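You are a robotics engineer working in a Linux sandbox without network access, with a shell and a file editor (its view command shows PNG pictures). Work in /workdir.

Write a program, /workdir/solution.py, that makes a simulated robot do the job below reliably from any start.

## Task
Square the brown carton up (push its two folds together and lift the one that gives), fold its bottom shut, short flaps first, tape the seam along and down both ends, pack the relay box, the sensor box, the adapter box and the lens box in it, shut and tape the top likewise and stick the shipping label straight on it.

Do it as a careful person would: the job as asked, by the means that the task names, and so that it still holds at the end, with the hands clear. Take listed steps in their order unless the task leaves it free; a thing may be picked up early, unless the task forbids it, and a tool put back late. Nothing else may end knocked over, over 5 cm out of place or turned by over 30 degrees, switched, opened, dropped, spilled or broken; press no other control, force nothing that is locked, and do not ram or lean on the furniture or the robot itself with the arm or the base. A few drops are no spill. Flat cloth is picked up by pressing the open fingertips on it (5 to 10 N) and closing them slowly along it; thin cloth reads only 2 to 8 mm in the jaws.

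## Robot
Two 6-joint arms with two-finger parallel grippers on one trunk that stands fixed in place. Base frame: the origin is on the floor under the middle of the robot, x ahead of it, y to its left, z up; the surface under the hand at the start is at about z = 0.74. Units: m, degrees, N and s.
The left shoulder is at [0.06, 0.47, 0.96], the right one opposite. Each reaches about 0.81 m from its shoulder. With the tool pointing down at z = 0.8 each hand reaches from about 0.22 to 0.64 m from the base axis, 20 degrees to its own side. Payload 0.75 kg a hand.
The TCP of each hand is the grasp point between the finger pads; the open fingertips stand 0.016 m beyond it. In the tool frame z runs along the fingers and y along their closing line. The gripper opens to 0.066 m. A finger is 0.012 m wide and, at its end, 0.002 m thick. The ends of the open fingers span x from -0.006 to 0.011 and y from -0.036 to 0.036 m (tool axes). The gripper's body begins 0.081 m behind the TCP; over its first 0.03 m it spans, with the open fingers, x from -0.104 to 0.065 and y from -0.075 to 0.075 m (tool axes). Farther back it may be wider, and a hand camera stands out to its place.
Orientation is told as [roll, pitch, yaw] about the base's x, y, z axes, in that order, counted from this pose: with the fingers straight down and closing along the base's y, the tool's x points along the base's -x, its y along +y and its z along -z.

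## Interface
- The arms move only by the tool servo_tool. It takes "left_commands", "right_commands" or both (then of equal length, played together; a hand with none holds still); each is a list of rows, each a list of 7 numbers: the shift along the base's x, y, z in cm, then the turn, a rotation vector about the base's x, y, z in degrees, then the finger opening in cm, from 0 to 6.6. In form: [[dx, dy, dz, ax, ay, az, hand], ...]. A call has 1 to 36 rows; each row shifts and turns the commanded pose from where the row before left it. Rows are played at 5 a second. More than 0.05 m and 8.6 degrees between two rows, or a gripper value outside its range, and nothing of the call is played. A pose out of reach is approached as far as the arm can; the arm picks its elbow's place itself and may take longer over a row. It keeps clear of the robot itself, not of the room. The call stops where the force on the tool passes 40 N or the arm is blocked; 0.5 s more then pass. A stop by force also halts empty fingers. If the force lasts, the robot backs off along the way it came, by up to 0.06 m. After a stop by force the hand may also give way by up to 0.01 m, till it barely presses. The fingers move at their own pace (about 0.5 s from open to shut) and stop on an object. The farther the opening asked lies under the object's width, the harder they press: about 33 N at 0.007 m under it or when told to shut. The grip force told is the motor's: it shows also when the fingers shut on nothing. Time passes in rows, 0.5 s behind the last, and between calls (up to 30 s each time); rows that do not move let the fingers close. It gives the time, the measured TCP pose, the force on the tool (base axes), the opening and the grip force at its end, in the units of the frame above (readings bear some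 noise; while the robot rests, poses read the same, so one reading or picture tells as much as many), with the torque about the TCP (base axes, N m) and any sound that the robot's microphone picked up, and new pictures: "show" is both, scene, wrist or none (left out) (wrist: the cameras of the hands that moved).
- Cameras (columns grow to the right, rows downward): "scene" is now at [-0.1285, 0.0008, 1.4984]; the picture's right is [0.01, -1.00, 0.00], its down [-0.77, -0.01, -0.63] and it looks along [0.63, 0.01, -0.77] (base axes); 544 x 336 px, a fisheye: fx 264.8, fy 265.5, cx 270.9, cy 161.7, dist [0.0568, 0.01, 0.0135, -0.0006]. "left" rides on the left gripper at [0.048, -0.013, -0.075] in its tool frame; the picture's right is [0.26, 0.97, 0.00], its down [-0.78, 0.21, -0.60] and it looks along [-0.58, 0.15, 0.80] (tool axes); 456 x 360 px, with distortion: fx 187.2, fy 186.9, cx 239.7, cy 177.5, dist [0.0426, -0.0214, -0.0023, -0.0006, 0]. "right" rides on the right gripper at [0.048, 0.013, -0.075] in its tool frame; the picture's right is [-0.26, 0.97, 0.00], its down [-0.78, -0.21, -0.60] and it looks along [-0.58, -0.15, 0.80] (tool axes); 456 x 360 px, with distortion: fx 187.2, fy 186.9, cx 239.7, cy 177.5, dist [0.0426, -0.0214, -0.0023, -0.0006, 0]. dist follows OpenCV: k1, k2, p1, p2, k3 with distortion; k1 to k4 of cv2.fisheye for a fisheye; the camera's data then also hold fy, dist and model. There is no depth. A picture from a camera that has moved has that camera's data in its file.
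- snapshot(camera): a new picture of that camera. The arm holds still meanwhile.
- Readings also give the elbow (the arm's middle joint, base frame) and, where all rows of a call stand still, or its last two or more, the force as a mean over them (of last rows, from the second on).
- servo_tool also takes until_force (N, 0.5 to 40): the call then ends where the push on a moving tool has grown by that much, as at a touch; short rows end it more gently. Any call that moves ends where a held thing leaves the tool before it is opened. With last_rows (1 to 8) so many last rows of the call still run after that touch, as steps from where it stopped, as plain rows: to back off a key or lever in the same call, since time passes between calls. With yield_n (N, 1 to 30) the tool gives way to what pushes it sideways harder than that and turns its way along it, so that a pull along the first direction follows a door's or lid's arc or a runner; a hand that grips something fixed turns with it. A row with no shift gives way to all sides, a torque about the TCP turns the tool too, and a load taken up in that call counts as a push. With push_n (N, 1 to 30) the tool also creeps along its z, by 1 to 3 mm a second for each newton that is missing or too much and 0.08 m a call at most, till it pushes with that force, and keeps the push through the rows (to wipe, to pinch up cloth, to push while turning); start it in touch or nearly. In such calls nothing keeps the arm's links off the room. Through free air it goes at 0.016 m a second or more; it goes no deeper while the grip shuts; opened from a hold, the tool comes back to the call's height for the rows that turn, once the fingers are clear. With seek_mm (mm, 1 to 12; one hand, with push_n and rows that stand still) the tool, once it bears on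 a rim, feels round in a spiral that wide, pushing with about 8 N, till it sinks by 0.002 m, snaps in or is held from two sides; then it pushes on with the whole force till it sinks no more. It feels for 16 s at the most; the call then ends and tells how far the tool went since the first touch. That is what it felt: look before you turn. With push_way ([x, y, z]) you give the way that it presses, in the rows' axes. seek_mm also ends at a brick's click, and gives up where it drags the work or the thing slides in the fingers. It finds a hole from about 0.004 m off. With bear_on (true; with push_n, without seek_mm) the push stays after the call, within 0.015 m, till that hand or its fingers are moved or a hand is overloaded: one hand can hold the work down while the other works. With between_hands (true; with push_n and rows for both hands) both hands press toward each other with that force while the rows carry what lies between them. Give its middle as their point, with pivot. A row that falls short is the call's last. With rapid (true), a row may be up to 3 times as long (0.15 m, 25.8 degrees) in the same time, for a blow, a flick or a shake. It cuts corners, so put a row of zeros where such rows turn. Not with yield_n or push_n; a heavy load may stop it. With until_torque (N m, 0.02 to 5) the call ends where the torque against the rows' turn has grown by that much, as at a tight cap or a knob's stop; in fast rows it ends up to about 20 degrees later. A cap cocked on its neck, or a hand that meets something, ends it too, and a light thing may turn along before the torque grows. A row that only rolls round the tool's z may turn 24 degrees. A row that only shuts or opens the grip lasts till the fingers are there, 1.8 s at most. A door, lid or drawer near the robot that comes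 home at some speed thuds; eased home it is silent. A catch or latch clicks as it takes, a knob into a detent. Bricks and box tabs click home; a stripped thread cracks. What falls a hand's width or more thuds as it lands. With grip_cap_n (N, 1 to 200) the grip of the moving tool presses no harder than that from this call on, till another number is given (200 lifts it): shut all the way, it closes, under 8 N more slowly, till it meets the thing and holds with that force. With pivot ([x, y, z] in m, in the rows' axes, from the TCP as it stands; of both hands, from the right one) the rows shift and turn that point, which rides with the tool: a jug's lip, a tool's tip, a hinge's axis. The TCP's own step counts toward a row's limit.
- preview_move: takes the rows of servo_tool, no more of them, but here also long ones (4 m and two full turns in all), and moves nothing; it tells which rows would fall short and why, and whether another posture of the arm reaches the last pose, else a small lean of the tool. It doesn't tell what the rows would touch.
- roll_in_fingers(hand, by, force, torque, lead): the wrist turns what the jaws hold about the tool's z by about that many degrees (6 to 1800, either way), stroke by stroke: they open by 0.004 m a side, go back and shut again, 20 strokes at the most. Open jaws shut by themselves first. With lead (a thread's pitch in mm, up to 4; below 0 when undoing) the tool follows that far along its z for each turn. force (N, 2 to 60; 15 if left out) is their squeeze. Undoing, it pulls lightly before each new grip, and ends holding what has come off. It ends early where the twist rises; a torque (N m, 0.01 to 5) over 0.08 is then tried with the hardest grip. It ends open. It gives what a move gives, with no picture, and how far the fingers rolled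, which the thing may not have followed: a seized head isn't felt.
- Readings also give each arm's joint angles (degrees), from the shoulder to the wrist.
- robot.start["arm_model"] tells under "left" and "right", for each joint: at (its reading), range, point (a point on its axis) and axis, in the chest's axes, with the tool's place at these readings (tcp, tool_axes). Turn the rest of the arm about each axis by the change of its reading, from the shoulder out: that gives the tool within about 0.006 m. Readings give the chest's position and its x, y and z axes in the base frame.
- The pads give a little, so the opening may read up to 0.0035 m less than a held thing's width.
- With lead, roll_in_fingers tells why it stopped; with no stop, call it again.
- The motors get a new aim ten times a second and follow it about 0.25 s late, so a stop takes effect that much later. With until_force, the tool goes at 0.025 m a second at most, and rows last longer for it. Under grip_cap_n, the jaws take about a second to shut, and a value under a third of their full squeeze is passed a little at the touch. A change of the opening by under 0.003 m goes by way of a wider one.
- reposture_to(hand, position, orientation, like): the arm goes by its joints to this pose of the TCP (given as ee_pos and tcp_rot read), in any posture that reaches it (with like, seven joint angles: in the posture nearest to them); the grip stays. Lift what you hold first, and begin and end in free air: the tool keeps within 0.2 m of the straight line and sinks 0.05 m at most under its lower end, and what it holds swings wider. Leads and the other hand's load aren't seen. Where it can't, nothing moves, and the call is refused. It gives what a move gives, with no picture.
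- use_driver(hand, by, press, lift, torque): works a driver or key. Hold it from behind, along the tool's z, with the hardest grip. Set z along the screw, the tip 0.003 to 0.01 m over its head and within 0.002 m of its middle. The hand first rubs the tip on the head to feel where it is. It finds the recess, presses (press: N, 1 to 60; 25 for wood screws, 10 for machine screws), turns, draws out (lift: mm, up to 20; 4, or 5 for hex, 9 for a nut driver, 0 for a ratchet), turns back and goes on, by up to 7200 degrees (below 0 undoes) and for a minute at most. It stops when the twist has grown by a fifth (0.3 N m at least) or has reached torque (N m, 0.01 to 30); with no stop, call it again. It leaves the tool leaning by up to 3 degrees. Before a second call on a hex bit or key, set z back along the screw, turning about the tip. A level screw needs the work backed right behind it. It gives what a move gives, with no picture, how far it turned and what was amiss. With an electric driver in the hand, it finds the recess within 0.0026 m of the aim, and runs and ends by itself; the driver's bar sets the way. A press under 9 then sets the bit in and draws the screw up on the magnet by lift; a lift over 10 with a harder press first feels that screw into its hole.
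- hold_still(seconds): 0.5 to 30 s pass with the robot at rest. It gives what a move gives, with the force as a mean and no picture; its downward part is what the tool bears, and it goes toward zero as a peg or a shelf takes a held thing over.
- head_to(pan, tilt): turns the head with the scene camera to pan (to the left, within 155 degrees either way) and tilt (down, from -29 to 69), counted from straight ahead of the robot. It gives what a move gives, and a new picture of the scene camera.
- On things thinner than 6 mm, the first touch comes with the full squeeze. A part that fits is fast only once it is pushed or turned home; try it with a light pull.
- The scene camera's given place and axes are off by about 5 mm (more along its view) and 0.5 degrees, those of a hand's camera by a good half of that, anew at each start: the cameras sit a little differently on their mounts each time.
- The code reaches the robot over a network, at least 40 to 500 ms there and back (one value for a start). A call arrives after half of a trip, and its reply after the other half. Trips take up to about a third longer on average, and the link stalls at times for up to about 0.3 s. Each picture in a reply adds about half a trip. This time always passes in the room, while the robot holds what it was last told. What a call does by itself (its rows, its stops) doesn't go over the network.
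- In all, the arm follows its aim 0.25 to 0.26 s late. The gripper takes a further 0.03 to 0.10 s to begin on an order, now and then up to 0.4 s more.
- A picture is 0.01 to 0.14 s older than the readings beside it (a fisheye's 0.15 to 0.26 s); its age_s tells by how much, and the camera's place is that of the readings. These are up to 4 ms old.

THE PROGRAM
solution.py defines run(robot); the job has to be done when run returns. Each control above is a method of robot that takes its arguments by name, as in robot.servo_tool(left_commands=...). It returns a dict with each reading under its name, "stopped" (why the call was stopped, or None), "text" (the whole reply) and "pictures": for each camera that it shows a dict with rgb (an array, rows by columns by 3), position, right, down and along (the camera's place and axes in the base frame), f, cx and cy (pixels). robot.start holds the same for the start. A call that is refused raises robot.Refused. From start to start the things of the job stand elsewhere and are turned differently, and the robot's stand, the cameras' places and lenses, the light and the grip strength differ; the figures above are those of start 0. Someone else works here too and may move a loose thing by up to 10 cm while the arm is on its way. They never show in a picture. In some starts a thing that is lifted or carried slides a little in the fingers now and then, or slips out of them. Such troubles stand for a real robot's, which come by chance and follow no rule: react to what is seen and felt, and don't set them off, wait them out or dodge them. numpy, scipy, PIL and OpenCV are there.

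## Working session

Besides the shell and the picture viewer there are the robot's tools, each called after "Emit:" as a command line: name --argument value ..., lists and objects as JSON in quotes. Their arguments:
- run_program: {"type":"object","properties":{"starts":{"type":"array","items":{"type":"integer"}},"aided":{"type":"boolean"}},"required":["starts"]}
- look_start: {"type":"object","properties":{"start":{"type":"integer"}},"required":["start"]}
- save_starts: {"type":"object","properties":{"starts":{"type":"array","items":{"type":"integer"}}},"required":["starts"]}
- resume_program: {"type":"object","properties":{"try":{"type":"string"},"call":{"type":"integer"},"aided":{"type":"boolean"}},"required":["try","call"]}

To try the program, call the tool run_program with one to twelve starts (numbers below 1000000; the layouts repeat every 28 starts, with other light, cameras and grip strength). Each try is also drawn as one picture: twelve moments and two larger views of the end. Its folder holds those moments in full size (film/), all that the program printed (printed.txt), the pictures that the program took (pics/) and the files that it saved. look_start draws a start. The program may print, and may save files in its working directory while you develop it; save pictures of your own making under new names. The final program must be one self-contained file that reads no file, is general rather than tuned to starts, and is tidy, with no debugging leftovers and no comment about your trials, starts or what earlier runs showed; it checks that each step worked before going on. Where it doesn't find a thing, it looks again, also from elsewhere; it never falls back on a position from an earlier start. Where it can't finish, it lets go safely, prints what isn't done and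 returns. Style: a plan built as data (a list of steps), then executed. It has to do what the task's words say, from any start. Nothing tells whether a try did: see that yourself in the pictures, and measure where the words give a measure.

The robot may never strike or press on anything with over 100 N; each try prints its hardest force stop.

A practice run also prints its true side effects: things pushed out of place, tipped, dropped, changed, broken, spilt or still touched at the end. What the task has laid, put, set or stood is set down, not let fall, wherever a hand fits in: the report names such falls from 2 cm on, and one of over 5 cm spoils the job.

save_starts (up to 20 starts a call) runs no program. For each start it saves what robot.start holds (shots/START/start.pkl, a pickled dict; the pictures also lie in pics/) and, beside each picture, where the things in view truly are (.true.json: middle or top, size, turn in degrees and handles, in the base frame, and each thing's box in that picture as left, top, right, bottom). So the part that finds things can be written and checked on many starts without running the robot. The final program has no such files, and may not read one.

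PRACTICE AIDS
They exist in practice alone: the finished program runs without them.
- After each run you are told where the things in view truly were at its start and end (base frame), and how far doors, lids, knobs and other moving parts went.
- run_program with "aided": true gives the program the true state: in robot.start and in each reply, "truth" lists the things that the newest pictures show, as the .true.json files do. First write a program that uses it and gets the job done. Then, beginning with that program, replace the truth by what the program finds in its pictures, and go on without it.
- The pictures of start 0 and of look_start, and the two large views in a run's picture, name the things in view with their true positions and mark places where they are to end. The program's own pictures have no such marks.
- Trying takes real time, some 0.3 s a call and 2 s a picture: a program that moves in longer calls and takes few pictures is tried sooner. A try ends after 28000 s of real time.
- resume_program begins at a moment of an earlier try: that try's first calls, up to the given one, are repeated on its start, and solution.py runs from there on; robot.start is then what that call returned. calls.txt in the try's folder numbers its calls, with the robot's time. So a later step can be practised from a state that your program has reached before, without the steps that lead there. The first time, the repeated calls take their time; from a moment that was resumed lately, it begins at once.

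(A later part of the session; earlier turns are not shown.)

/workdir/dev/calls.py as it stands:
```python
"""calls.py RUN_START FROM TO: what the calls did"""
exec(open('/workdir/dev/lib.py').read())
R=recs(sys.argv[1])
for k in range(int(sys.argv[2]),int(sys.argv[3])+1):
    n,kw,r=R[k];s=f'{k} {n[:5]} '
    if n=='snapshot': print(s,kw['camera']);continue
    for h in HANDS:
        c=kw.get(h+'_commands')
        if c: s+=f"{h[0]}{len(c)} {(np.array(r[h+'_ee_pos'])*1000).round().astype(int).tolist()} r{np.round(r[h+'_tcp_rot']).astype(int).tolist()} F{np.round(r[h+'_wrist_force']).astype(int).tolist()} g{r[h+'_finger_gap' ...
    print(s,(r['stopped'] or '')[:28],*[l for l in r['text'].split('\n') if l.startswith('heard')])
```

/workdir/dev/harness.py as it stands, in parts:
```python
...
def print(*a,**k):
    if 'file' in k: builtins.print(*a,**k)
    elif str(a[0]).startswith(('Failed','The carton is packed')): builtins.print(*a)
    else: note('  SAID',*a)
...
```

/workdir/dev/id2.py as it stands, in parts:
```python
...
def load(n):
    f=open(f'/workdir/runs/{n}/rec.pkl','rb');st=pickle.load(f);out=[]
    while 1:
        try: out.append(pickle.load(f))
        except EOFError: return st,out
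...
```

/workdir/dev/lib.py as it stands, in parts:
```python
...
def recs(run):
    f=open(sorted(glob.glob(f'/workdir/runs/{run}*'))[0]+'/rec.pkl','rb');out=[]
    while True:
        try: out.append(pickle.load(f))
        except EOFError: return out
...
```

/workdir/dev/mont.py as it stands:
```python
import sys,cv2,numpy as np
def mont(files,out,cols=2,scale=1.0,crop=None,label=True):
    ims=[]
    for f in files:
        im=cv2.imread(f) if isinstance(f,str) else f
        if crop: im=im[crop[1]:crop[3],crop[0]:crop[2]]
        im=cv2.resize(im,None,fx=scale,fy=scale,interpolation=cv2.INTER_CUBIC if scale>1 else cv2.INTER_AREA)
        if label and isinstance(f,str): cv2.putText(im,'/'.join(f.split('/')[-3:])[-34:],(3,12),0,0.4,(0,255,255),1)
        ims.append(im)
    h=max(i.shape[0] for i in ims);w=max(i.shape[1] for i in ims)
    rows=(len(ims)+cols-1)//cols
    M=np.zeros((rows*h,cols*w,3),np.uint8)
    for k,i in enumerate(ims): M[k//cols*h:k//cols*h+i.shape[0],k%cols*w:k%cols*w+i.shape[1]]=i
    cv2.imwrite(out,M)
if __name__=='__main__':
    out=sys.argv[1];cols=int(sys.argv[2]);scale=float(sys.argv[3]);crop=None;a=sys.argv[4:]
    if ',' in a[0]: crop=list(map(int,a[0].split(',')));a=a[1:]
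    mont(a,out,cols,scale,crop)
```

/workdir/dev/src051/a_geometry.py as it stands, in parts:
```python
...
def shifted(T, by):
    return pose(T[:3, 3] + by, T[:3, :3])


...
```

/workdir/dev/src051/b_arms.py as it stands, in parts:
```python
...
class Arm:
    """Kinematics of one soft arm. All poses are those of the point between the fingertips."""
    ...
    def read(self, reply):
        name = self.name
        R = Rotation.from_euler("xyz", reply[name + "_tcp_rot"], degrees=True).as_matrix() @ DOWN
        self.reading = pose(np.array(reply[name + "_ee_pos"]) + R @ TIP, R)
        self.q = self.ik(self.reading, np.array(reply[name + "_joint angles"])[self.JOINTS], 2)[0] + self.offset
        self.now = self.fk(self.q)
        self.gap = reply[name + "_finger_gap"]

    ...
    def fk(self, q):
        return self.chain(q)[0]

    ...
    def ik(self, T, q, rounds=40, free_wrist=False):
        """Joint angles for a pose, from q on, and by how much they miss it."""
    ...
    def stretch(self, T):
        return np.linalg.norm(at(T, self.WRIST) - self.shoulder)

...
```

```bash
cd /workdir && cat > /tmp/dr.py <<'EOF'
exec(open('/workdir/dev/lib.py').read())
import re
for run in sorted(glob.glob('/workdir/runs/05[01]_*')):
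    L=open(run+'/log.txt').read().split('\n');R=None
    for i,l in enumerate(L):
        if '  draw (' in l:
            nx=next(x for x in L[i:] if ' see ' in x)
            if 'adapter' not in nx: continue
            R=R or recs(run.split('/')[-1]+'/../'+run.split('/')[-1]) if 0 else R
            if R is None:
                f=open(run+'/rec.pkl','rb');R=[]
                while True:
                    try: R.append(pickle.load(f))
                    except EOFError: break
            k=int(l.split()[0][1:]);n,kw,r=R[k];A=Arm('left',R[0]);A.read(r)
            v=[float(x) for x in re.findall(r'-?\d+\.\d',l)];w=[float(x) for x in re.findall(r'-?\d+\.\d',nx)]
            done=np.hypot(w[0]-v[0],w[1]-v[1])/np.hypot(v[4]-v[0],v[5]-v[1])
            # posture at contact
            q,m=A.ik(shifted(A.now,-.035*Z),A.q)
            way=[x for x in L[:i] if 'ways' in x][-1].split('ways')[1][:24]
            print(run[-11:],way,q.round(),'st%.3f'%A.stretch(A.fk(q)),'done %.2f'%done,[x for x in R[k+1][2]['text'].split('\n') if 'reach' in x][:1])
print(A.range)
EOF
python3 /tmp/dr.py | cut -c1-160
```

```text
Traceback (most recent call last):
  File "/tmp/dr.py", line 15, in <module>
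    k=int(l.split()[0][1:]);n,kw,r=R[k];A=Arm('left',R[0]);A.read(r)
                                                           ~~~~~~^^^
  File "/workdir/src/b_arms.py", line 38, in read
    R = Rotation.from_euler("xyz", reply[name + "_tcp_rot"], degrees=True).as_matrix() @ DOWN
                                   ~~~~~^^^^^^^^^^^^^^^^^^^
KeyError: 'left_tcp_rot'
```

```bash
cd /workdir && sed -i "s/n,kw,r=R\[k\];A=Arm('left',R\[0\]);A.read(r)/A=Arm('left',R[0]);A.read(next(x[2] for x in R[k:0:-1] if 'left_tcp_rot' in x[2]))/" /tmp/dr.py && python3 /tmp/dr.py | cut -c1-160
```

```text
050_start10  [(0.03, 30, -24, 24), ( [35. 63. 38.  3. 52.  2.] st0.586 done 0.91 []
050_start11  [] [  36.   64.   42.  -15.   41. -158.] st0.586 done 0.42 []
050_start11  [] [37. 58. 46. -1. 77. 44.] st0.576 done 0.07 []
050_start11  [] [38. 56. 51. -1. 75. 43.] st0.569 done 0.09 []
050_start11  [] [34. 59. 45. 10. 83. 58.] st0.578 done 0.10 []
050_start11  [] [ 31.  44.  78.  27.  53. -85.] st0.503 done 0.89 []
050_start13  [(0.04, 60, 36, 48), (0 [ 31.  58.  57.  22.  35. 137.] st0.560 done 0.67 []
050_start14  [(0.044, 240, -36, -24) [29. 68. 34.  8. 45. -9.] st0.591 done 0.94 []
050_start15  [(0.04, 240, -36, -48), [ 32.  62.  47.   5.  38. -15.] st0.575 done 0.83 []
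050_start17  [(0.04, 0, -48, 24), (0 [ 23.  68.  38.  52.  59. -81.] st0.588 done 0.12 []
050_start17  [(0.044, 0, -36, 24), ( [ 26.  59.  51.  38.  51. -65.] st0.568 done 0.66 []
050_start18  [] [ 30.  57.  56.  28.  38. -42.] st0.558 done 0.37 ['left hand out of reach, approached as far as the arm can: row 28 (row 28: joint 5 at its end
050_start19  [(0.014, 60, -36, 36)] [36. 57. 56. -8. 35. 19.] st0.558 done 0.97 []
/050_start4  [(0.027, 0, -36, 24), ( [ 28.  62.  48.  32.  49. -62.] st0.574 done 0.95 []
/050_start5  [(0.029, 0, -36, 24)] [ 27.  61.  49.  28.  43. -55.] st0.572 done 0.77 []
/050_start6  [(0.044, 30, -36, 24),  [ 26.  66.  38.  22.  48. -43.] st0.588 done 0.90 []
/050_start8  [(0.044, 60, 36, 12), ( [ 31.  60.  51.  17.  35. 151.] st0.571 done 0.45 []
/050_start8  [(0.047, 30, 24, 12), ( [ 25.  57.  52.  23.  58. 116.] st0.570 done 0.44 []
051_start11  [(0.039, 210, 48, 36),  [ 28.  61.  55.  45.  26. 119.] st0.563 done 0.56 []
051_start20  [(0.036, 0, 48, 36), (0 [25. 68. 40. 48. 57. 95.] st0.588 done 0.80 []
051_start30  [(0.038, 30, 36, 36), ( [ 29.  64.  44.  32.  48. 122.] st0.583 done 0.98 []
051_start31  [(0.044, 180, 36, 36),  [ 23.  59.  53.  36.  49. 114.] st0.568 done 0.97 []
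051_start35  [(0.04, 180, 48, 36), ( [24. 65. 48. 53. 48. 99.] st0.576 done 0.08 []
051_start36  [(0.04, 30, 48, 36), (0 [23. 68. 41. 52. 50. 98.] st0.586 done 0.18 []
051_start36  [(0.036, 30, 36, 36), ( [ 25.  59.  54.  39.  51. 103.] st0.565 done 0.91 []
051_start42  [(0.039, 30, 48, 36), ( [ 21.  68.  39.  52.  47. 106.] st0.588 done 0.16 []
051_start42  [(0.042, 30, 36, 36), ( [ 22.  64.  44.  38.  54. 114.] st0.583 done 0.88 []
[[-175.  175.]
 [-104.   70.]
 [   2.  178.]
 [-175.  175.]
 [-105.  126.]
 [-175.  175.]]
```

```bash
cd /workdir && cat dev/replay.py; ls dev; python3 dev/calls.py 051_start30 432 436
```

```text
"""replay.py SOLUTION RUN FROM TO [hook.py]: runs a program on recorded replies; prints now-goal after each move"""
import os,sys,pickle,numpy as np
sol,run,A,B=sys.argv[1],sys.argv[2],int(sys.argv[3]),int(sys.argv[4])
f=open(f'/workdir/runs/{run}/rec.pkl','rb');src=open('/workdir/'+sol).read();hook=open(sys.argv[5]).read() if sys.argv[5:] else ''
os.makedirs('/tmp/rp'+run,exist_ok=True);os.chdir('/tmp/rp'+run)
G={};exec(compile(src,sol,'exec'),G);P=print;globals().update(G);print=P
class Done(BaseException): pass
class Fake:
    Refused=KeyError;n=0
    def __init__(s): s.start=pickle.load(f)
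    def __getattr__(s,name):
        def call(**kw):
            Fake.n+=1
            if Fake.n>B: raise Done
            n,k,r=pickle.load(f);assert n==name,(Fake.n,n,name);Fake.kw=kw;return r
        return call
_t=Rig.take
def report(s,r):
    if 'pictures' in r and 'camera' in Fake.kw: return
    print(Fake.n,*[f"{h[0]} {(a.now[:3,3]*1e3).round().astype(int).tolist()} err{((a.now-a.goal)[:3,3]*1e3).round().astype(int).tolist()} {apart(a.now,a.goal)[1]:.0f}d q5={a.q[4]:.0f}" for h,a in s.arms.items() if h+'_commands' in Fake.kw or Fake.kw.get('hand')==h],'STOP'*bool(r['stopped']))
def take(s,r):
    _t(s,r)
    if Fake.n>=A: report(s,r)
    return r
Rig.take=take
exec(hook)
try: G['run'](Fake())
except Done: pass
b.sh
c1.py
cal1.pkl
cal1.py
cal2.py
calls.py
cam.py
core.py
dry.py
e1.py
e2.py
e3.py
e4.py
e5.py
e6.py
e7.py
e8.py
ed.py
fing.py
g1.py
g2.py
h.py
harness.py
hook_off.py
id1.py
id2.py
k1.py
k10.py
k2.py
k3.py
k4.py
k5.py
k9.py
l.sh
lay.py
lib.py
lib0.py
m.py
m2.py
make.sh
mont.py
off.py
p1.py
p2.py
p3.py
p4.py
p4_old.py
p5.py
p5_old.py
p6.py
p7.py
q1.py
r1.py
replay.py
room.py
s.sh
sol047.py
src049
src050
src051
t1.py
t10.py
t11.py
t12.py
t13.py
t2.py
t3.py
t4.py
t5.py
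t6.py
t7.py
t8.py
t9.py
t_open.py
v1
vis.py
x.py
z.py
432 snaps  scene
433 servo r13 [529, -180, 914] r[-68, -10, 124] F[10, 8, -6] g30  
434 snaps  scene
435 servo r23 [592, -154, 829] r[-59, -13, 122] F[-5, -3, 5] g4  stopped in row 9 (right hand
436 servo l5 [297, 314, 1150] r[-18, -18, -44] F[-8, 2, -9] g66  
```

```bash
cd /workdir; wc -l src/*.py; cat src/a_geometry.py src/b_arms.py
```

```text
  164 src/a_geometry.py
  329 src/b_arms.py
  244 src/c_vision.py
  108 src/d_things.py
  145 src/e_survey.py
  372 src/f_carton.py
  232 src/g_tape.py
  202 src/h_pack.py
   97 src/i_label.py
   84 src/k_plan.py
 1977 total
"""Squares a flat carton up, closes and tapes its bottom, packs four boxes, seals the top and labels it.

The job is the list PLAN at the end of this file. Each step looks, acts and checks its result.
Poses are 4 x 4 matrices in the base frame; lengths are in m, angles in degrees, forces in N.
"""
import contextlib
import itertools
import re

import cv2
import numpy as np
from scipy.spatial.transform import Rotation

X, Y, Z = np.eye(3)
HANDS = ("left", "right")
SIDE = {"left": 1.0, "right": -1.0}
DOWN = np.diag([-1.0, 1.0, -1.0])
TIP = np.array([0.0025, 0.0, 0.016])
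OPEN = 0.066
TABLE = 0.74


class Trouble(Exception):
    """A step did not give what it should."""


class Stopped(Trouble):
    """The robot broke a move off."""


class Strayed(Stopped):
    """An arm could not follow its way."""


def expect(holds, otherwise):
    if not holds:
        raise Trouble(otherwise)


# ---------------------------------------------------------------- geometry

def unit(v):
    v = np.asarray(v, float)
    return v / np.linalg.norm(v, axis=-1, keepdims=True)


def sin(degrees):
    return np.sin(np.radians(degrees))


def cos(degrees):
    return np.cos(np.radians(degrees))


def wrap(degrees, period=360.0):
    return (degrees + period / 2) % period - period / 2


def from_rotvec(v):
    return Rotation.from_rotvec(np.radians(v)).as_matrix()


def rot(axis, degrees):
    return from_rotvec(unit(axis) * degrees)


def rotvec(R):
    return np.degrees(Rotation.from_matrix(R).as_rotvec())


def axes(z, x=None, y=None):
    """The rotation with this z whose x, or y, lies nearest to the one given."""
    z = unit(z)
    if x is None:
        x = np.cross(y, z)
    x = unit(x - np.dot(x, z) * z)
    return np.column_stack([x, np.cross(z, x), z])


def pose(p=(0, 0, 0), R=np.eye(3)):
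    T = np.eye(4)
    T[:3, :3], T[:3, 3] = R, p
    return T


def level(x, y, yaw, z=TABLE):
    return pose([x, y, z], rot(Z, yaw))


def yaw_of(T):
    return np.degrees(np.arctan2(T[1, 0], T[0, 0]))


def inv(T):
    return np.linalg.inv(T)


def at(T, points):
    return np.asarray(points, float) @ T[:3, :3].T + T[:3, 3]


def shifted(T, by):
    return pose(T[:3, 3] + by, T[:3, :3])


def turned(T, point, axis, degrees):
    R = rot(axis, degrees)
    return pose(point + R @ (T[:3, 3] - point), R @ T[:3, :3])


def between(A, B, s):
    R = from_rotvec(s * rotvec(B[:3, :3] @ A[:3, :3].T)) @ A[:3, :3]
    return pose(A[:3, 3] + s * (B[:3, 3] - A[:3, 3]), R)


def apart(A, B):
    """How far two poses are from each other: a length and an angle."""
< truncated lines 193-270 >
...), contact=(0, 0, 0)):
        """Notes what the hand holds: its bulk, its weight, and the point with which it presses."""
        self.holds, self.load, self.weight = thing, np.reshape(balls, (-1, 4)), weight
        self.middle, self.contact = np.array(middle, float), np.array(contact, float)

    def read(self, reply):
        name = self.name
        R = Rotation.from_euler("xyz", reply[name + "_tcp_rot"], degrees=True).as_matrix() @ DOWN
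        self.reading = pose(np.array(reply[name + "_ee_pos"]) + R @ TIP, R)
        self.q = self.ik(self.reading, np.array(reply[name + "_joint angles"])[self.JOINTS], 2)[0] + self.offset
        self.now = self.fk(self.q)
        self.gap = reply[name + "_finger_gap"]

    def restart(self):
        """Goes on from where the hand is, as the robot does after a stop."""
        self.slip, self.push = np.zeros(6), np.zeros(3)
        self.command, self.goal, self.aim = self.fk(self.lead(self.q)), self.now.copy(), self.q.copy()

    def trim(self, slack):
        """Has the next move make up for what the hand, in free air, is off its goal by more than the slack."""
        off = self.now[:3, 3] - self.goal[:3, 3]
        if np.abs(off).max() > .0035: note("  trim", self.name, (off * 1000).round(1))  #D
        self.command = shifted(self.command, off - np.clip(off, -slack, slack))

    def chain(self, q):
        turns = from_rotvec(self.axes * (q - self.zero)[:, None])
        T, ways, points = np.eye(4), [], []
        for R, way, point in zip(turns, self.axes, self.points):
            ways.append(T[:3, :3] @ way)
            points.append(at(T, point))
            T = T @ pose(point - R @ point, R)
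        return T @ self.tool, np.array(ways), np.array(points)

    def fk(self, q):
        return self.chain(q)[0]

    def limits(self):
        return self.range + self.offset[:, None] + [1.5, -1.5]

    def ik(self, T, q, rounds=40, free_wrist=False):
        """Joint angles for a pose, from q on, and by how much they miss it."""
        limits = self.limits()
        if free_wrist:
            limits[3:] = -720, 720
        for _ in range(rounds):
            now, ways, points = self.chain(q)
            miss = np.r_[T[:3, 3] - now[:3, 3], 0.2 * np.radians(rotvec(T[:3, :3] @ now[:3, :3].T))]
            if np.linalg.norm(miss) < 5e-5:
                break
            J = np.vstack([np.cross(ways, now[:3, 3] - points).T, 0.2 * ways.T])
            step = np.degrees(J.T @ np.linalg.solve(J @ J.T + 5e-5 * np.eye(6), miss))
            q = np.clip(q + step * min(1.0, 20 / np.abs(step).max()), *limits.T)
        return q, np.linalg.norm(miss)

    def posture(self, T, bend=1):
        """The same without a first guess, with the wrist bent to the given side."""
        q = self.ik(T, np.array([35, 20, 100, 0, 60, 0.0]), 80, free_wrist=True)[0]
        if wrap(q[4]) * bend < 0:
            q = q * [1, 1, 1, 1, -1, 1] + [0, 0, 0, 180, 0, 180]
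        return self.ik(T, np.clip(wrap(q), *self.limits().T))

    def stretch(self, T):
        return np.linalg.norm(at(T, self.WRIST) - self.shoulder)

    def balls(self, q, grip=None):
        """Balls that cover the forearm, the hand and its load: rows of x, y, z and radius."""
        T, _, points = self.chain(q)
        tips = [[0, side * (grip or self.grip) / 2, -0.01, 0.01] for side in (-1, 1)]
        hand = np.vstack([tips, self.BALLS, self.load])
        forearm = np.linspace(points[2], points[4], 6)
        return np.vstack([np.c_[at(T, hand[:, :3]), hand[:, 3]], np.c_[forearm, np.full(6, 0.04)]])

    def levers(self, q):
        """Each joint's lever for the weight of the hand."""
        T, ways, points = self.chain(q)
        return np.cross(ways, at(T, [0, 0, -0.126]) - points)[:, 2]

    def lead(self, q):
        """The angles to ask for so that sag, load and friction leave the joints at q."""
        lever = self.levers(q)
        play = self.PLAY + self.PLAY_PER_LEVER * np.abs(lever)
        T, ways, points = self.chain(q)
        give = self.GIVE * (np.cross(ways, at(T, self.contact) - points) @ self.push
                            + np.cross(ways, at(T, self.middle) - points)[:, 2] * self.weight)
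        return q - self.offset + self.SAG_PER_LEVER * lever + self.slip * play + give

    def command_for(self, q):
        self.slip, self.aim = np.clip(self.slip + (q - self.aim) / 0.06, -1, 1), q
        return self.fk(self.lead(q)) @ pose(-TIP)

    def row(self, q=None):
        """The next row for servo_tool, which takes the joints to q."""
        old = self.command @ pose(-TIP)
        new = old if q is None else self.command_for(q)
        far, angle = apart(old, new)
        new = between(old, new, min(1.0, 0.049 / max(far, 1e-9), 8.5 / max(angle, 1e-9)))
        self.command = new @ pose(TIP)
        shift, turn = new[:3, 3] - old[:3, 3], rotvec(new[:3, :3] @ old[:3, :3].T)
        return [float(v) for v in (*(100 * shift), *turn, min(6.6, 100 * self.grip))]

    def take_back(self, rows):
        """Goes on from where the hand is, after these rows were left out."""
        T = self.command @ pose(-TIP)
        for row in reversed(rows):
            T = pose(T[:3, 3] - np.array(row[:3]) / 100, from_rotvec(row[3:6]).T @ T[:3, :3])
        self.restart()
        self.command = T @ pose(TIP)


def within_reach(arm, T, limit=0.59):
    """The pose, leant toward the shoulder as far as it takes for the arm to reach it."""
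    axis = np.cross(Z, arm.shoulder - T[:3, 3])
    leant = [turned(T, T[:3, 3], axis, lean) for lean in range(0, 60, 2)]
    return next((U for U in leant if arm.stretch(U) < limit), leant[-1])


def finger_corners(grip):
    """Points on the bulging side of the two wedge-shaped fingers."""
    return np.array([(0.008 + 0.35 * back, side * (grip / 2 + outer * (0.002 + 0.36 * back)), -back)
                     for back in np.arange(0, 0.09, 0.012) for side in (-1, 1) for outer in (0, 1)])


def leg(step=0.03, rows=1, **aims):
    """A straight piece of a move.

    For either hand it may give the pose to end at (left), the opening (left_grip) and
    the force to put on what the hand touches (left_push). A hand not named holds still.
    """
    return dict(aims, step=step, rows=rows)


class Rig:
    """The robot: straight moves, moves through free air, pictures and sounds."""

    ROWS_PER_CALL = 36
    MARGIN = 0.025

    def __init__(self, robot):
        self.robot, self.readings = robot, dict(robot.start)
        self.arms = {hand: Arm(hand, self.readings) for hand in HANDS}
        self.left, self.right = self.arms["left"], self.arms["right"]
        self.mounts = {camera: np.eye(4) for camera in ("scene", *HANDS)}
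        self.whites, self.things, self.sounds = {}, [], ""

    def take(self, reply):
        self.readings.update(reply)
        self.sounds += " ".join(line for line in reply["text"].split("\n") if line.startswith("heard"))
        for arm in self.arms.values():
            arm.read(self.readings)
        return reply

    def heard(self, word):
        return word in self.sounds

    def wait(self, seconds):
        self.take(self.robot.hold_still(seconds=seconds))

    def look(self, camera):
        """A new picture, with the place at which its camera truly is."""
        view = View(self.take(self.robot.snapshot(camera=camera))["pictures"][camera])
        if camera in HANDS:
            view.T = self.arms[camera].now @ inv(self.arms[camera].reading) @ view.T
        view.T = view.T @ self.mounts[camera]
        if camera not in self.whites:
            self.whites[camera] = view.table_colour()
        view.balance(self.whites[camera])
        return view

    def play(self, rows):
        """Has the robot play rows. A row that falls short ends its call; if only by a little, the rest follows."""
        self.sounds, shortfalls = "", 0
        while any(rows.values()):
            commands = {hand + "_commands": part[:self.ROWS_PER_CALL] for hand, part in rows.items()}
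            reply = self.take(self.robot.servo_tool(**commands))
            if reply["stopped"]:
                for hand in rows:
                    self.arms[hand].restart()
                    if f"({hand} hand): the held thing left" in reply["stopped"]:
                        self.arms[hand].carry()
                raise Stopped(re.split(r";| \(the ", reply["stopped"])[0])
            short = re.search(r"out of reach.*\(row (\d+):.*short by ([\d.]+) m and ([\d.]+) degrees", reply["text"])
            rows = {hand: part[int(short[1]) if short else self.ROWS_PER_CALL:] for hand, part in rows.items()}
            shortfalls += bool(short)
            if short and (float(short[2]) > 0.009 or float(short[3]) > 5 or shortfalls > 5):
                for hand, part in rows.items():
                    self.arms[hand].take_back(part)
                raise Strayed("a hand could not follow its way")

    def go(self, *legs):
        """Moves the hands along straight legs."""
        rows = {hand: [] for hand in HANDS if any(key.startswith(hand) for part in legs for key in part)}
        for part in legs:
            count = part["rows"]
            for hand in rows:
                far, angle = apart(self.arms[hand].goal, part.get(hand, self.arms[hand].goal))
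                count = max(count, int(np.ceil(max(far / part["step"], angle / 5.5) - 1e-6)))
            for hand in rows:
                arm = self.arms[hand]
                arm.grip = part.get(hand + "_grip", arm.grip)
                if hand not in part and hand + "_push" not in part:
                    rows[hand] += [arm.row()] * count
                    continue
                start, end = arm.goal, part.get(hand, arm.goal)
                pushes = np.linspace(arm.push, part.get(hand + "_push", np.zeros(3)), count + 1)
                for k in range(1, count + 1):
                    arm.push = pushes[k]
                    q, miss = arm.ik(between(start, end, k / count), arm.aim)
                    if miss > .002 or np.abs(q - arm.aim).max() > 25: note("IK", hand, round(miss, 4), q.round(), once=1)  #D
                    rows[hand].append(arm.row(q))
                arm.goal = end
        self.play(rows)

    def insist(self, *legs):
        """The same, but where friction stops the move, it is taken up again from there."""
        for _ in range(2):
            try:
                return self.go(*legs)
            except Stopped:
                hand = next(hand for hand in HANDS if hand in legs[0])
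                nearest = np.argmin([apart(self.arms[hand].now, part[hand])[0] for part in legs])
                legs = legs[nearest:]
        return self.go(*legs)

    def clearance(self, hand, q, but=None):
        """How far an arm at q is from the table, the things on it but one, and the other arm."""
        arm, partner = (self.left, self.right) if hand == "left" else (self.right, self.left)
        balls, others = arm.balls(q), partner.balls(partner.aim)
        points = balls[:, :3]
        gaps = [points[:, 2] - TABLE, (np.linalg.norm(points[:, None] - others[:, :3], axis=2) - others[:, 3]).min(1)]
        gaps += [thing.distance(points) for thing in self.things if thing not in (arm.holds, but)]
        return (np.min(gaps, 0) - balls[:, 3]).min()

    def route(self, hand, q):
        """A way by the joints to q, arched as far as it takes to keep clear."""
        start, shares, best = self.arms[hand].aim, np.linspace(0, 1, 17), None
        ends = [self.clearance(hand, end) - 0.003 for end in (start, q)]
        wanted = np.minimum(self.MARGIN, np.minimum(ends[0] + 0.1 * shares, ends[1] + 0.1 * shares[::-1]))
        for lift, swing in itertools.product((0, 8, 16, 26, 36), (0, -15, -30)):
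            way = start + np.outer(shares, q - start) + np.outer(sin(180 * shares), [swing, -lift, 0, 0, 0, 0])
            room = min(self.clearance(hand, point) - least for point, least in zip(way, wanted))
            if best is None or room > best[0]:
                best = room, way
            if room >= 0:
                break
        if best[0] < 0 or lift or swing: note("route", hand, lift, swing, round(best[0], 3), np.round(ends, 3))  #D
        return best[1]

    def follow(self, hand, way):
        """Takes an arm along a list of joint angles, at an even pace."""
        arm = self.arms[hand]
        spans = [apart(arm.fk(a), arm.fk(b)) + (np.abs(b - a).max(),) for a, b in zip(way, way[1:])]
        times = np.r_[0, np.cumsum(np.max(np.array(spans) / [0.038, 7.0, 10.0], 1) + 1e-6)]
        moments = np.linspace(0, times[-1], int(times[-1]) + 2)[1:]
        arm.goal = arm.fk(way[-1])
        self.play({hand: [arm.row(np.array([np.interp(t, times, joint) for joint in way.T])) for t in moments]})

    def travel(self, hand, T, bend=1, grip=None):
        """Takes a hand through free air to a pose. Where the wrist hangs as it straightens, it is helped over."""
        arm = self.arms[hand]
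        q, miss = arm.posture(T, bend)
        if miss > .002: note("IK travel", hand, round(miss, 4), q.round())  #D
        expect(miss < 0.02, f"the {hand} hand cannot reach where it has to go")
        arm.grip, arm.push = arm.grip if grip is None else grip, np.zeros(3)
        way = self.route(hand, q)
        try:
            self.follow(hand, way)
        except Strayed:
            note("resync strayed", hand, arm.q.round(), q.round())  #D
            ahead = way[np.argmin([apart(arm.fk(point), arm.now)[0] for point in way]) + 1:]
            self.reposture(hand, next((point for point in ahead if point[4] * bend > 20), q))
            self.follow(hand, self.route(hand, q))
        if near(arm.now, arm.goal, 0.012, 3) and np.abs(arm.q - q).max() < 30:
            arm.trim(0.003)
        else:
            note("resync", hand, np.round(apart(arm.now, arm.goal), 3), arm.q.round(), q.round())  #D
            self.reposture(hand, q)

    def reposture(self, hand, q):
        """Has the robot itself take an arm to q, which also brings its command and ours together again."""
        arm = self.arms[hand]
        T = arm.command_for(q)
        angles = Rotation.from_matrix(T[:3, :3] @ DOWN).as_euler("xyz", degrees=True)
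        try:
            self.take(self.robot.reposture_to(hand=hand, position=T[:3, 3].tolist(), orientation=angles.tolist(),
                                              like=np.insert(q, 2, 0).tolist()))
        except self.robot.Refused as refusal:
            raise Trouble(f"the {hand} arm cannot get into its posture") from refusal
        arm.command, arm.goal = T @ pose(TIP), arm.fk(q)

    def lift(self, by, *hands):
        self.go(leg(**{hand: shifted(self.arms[hand].goal, Z * by) for hand in hands}))

    def park(self, *hands):
        """Takes hands to the side, where they hide nothing from the scene camera."""
        for hand in hands:
            side = SIDE[hand]
            self.travel(hand, pose([0.30, 0.34 * side - 0.04, 1.04], rot(X, -25 * side) @ rot(Z, -45 * side) @ DOWN))
```

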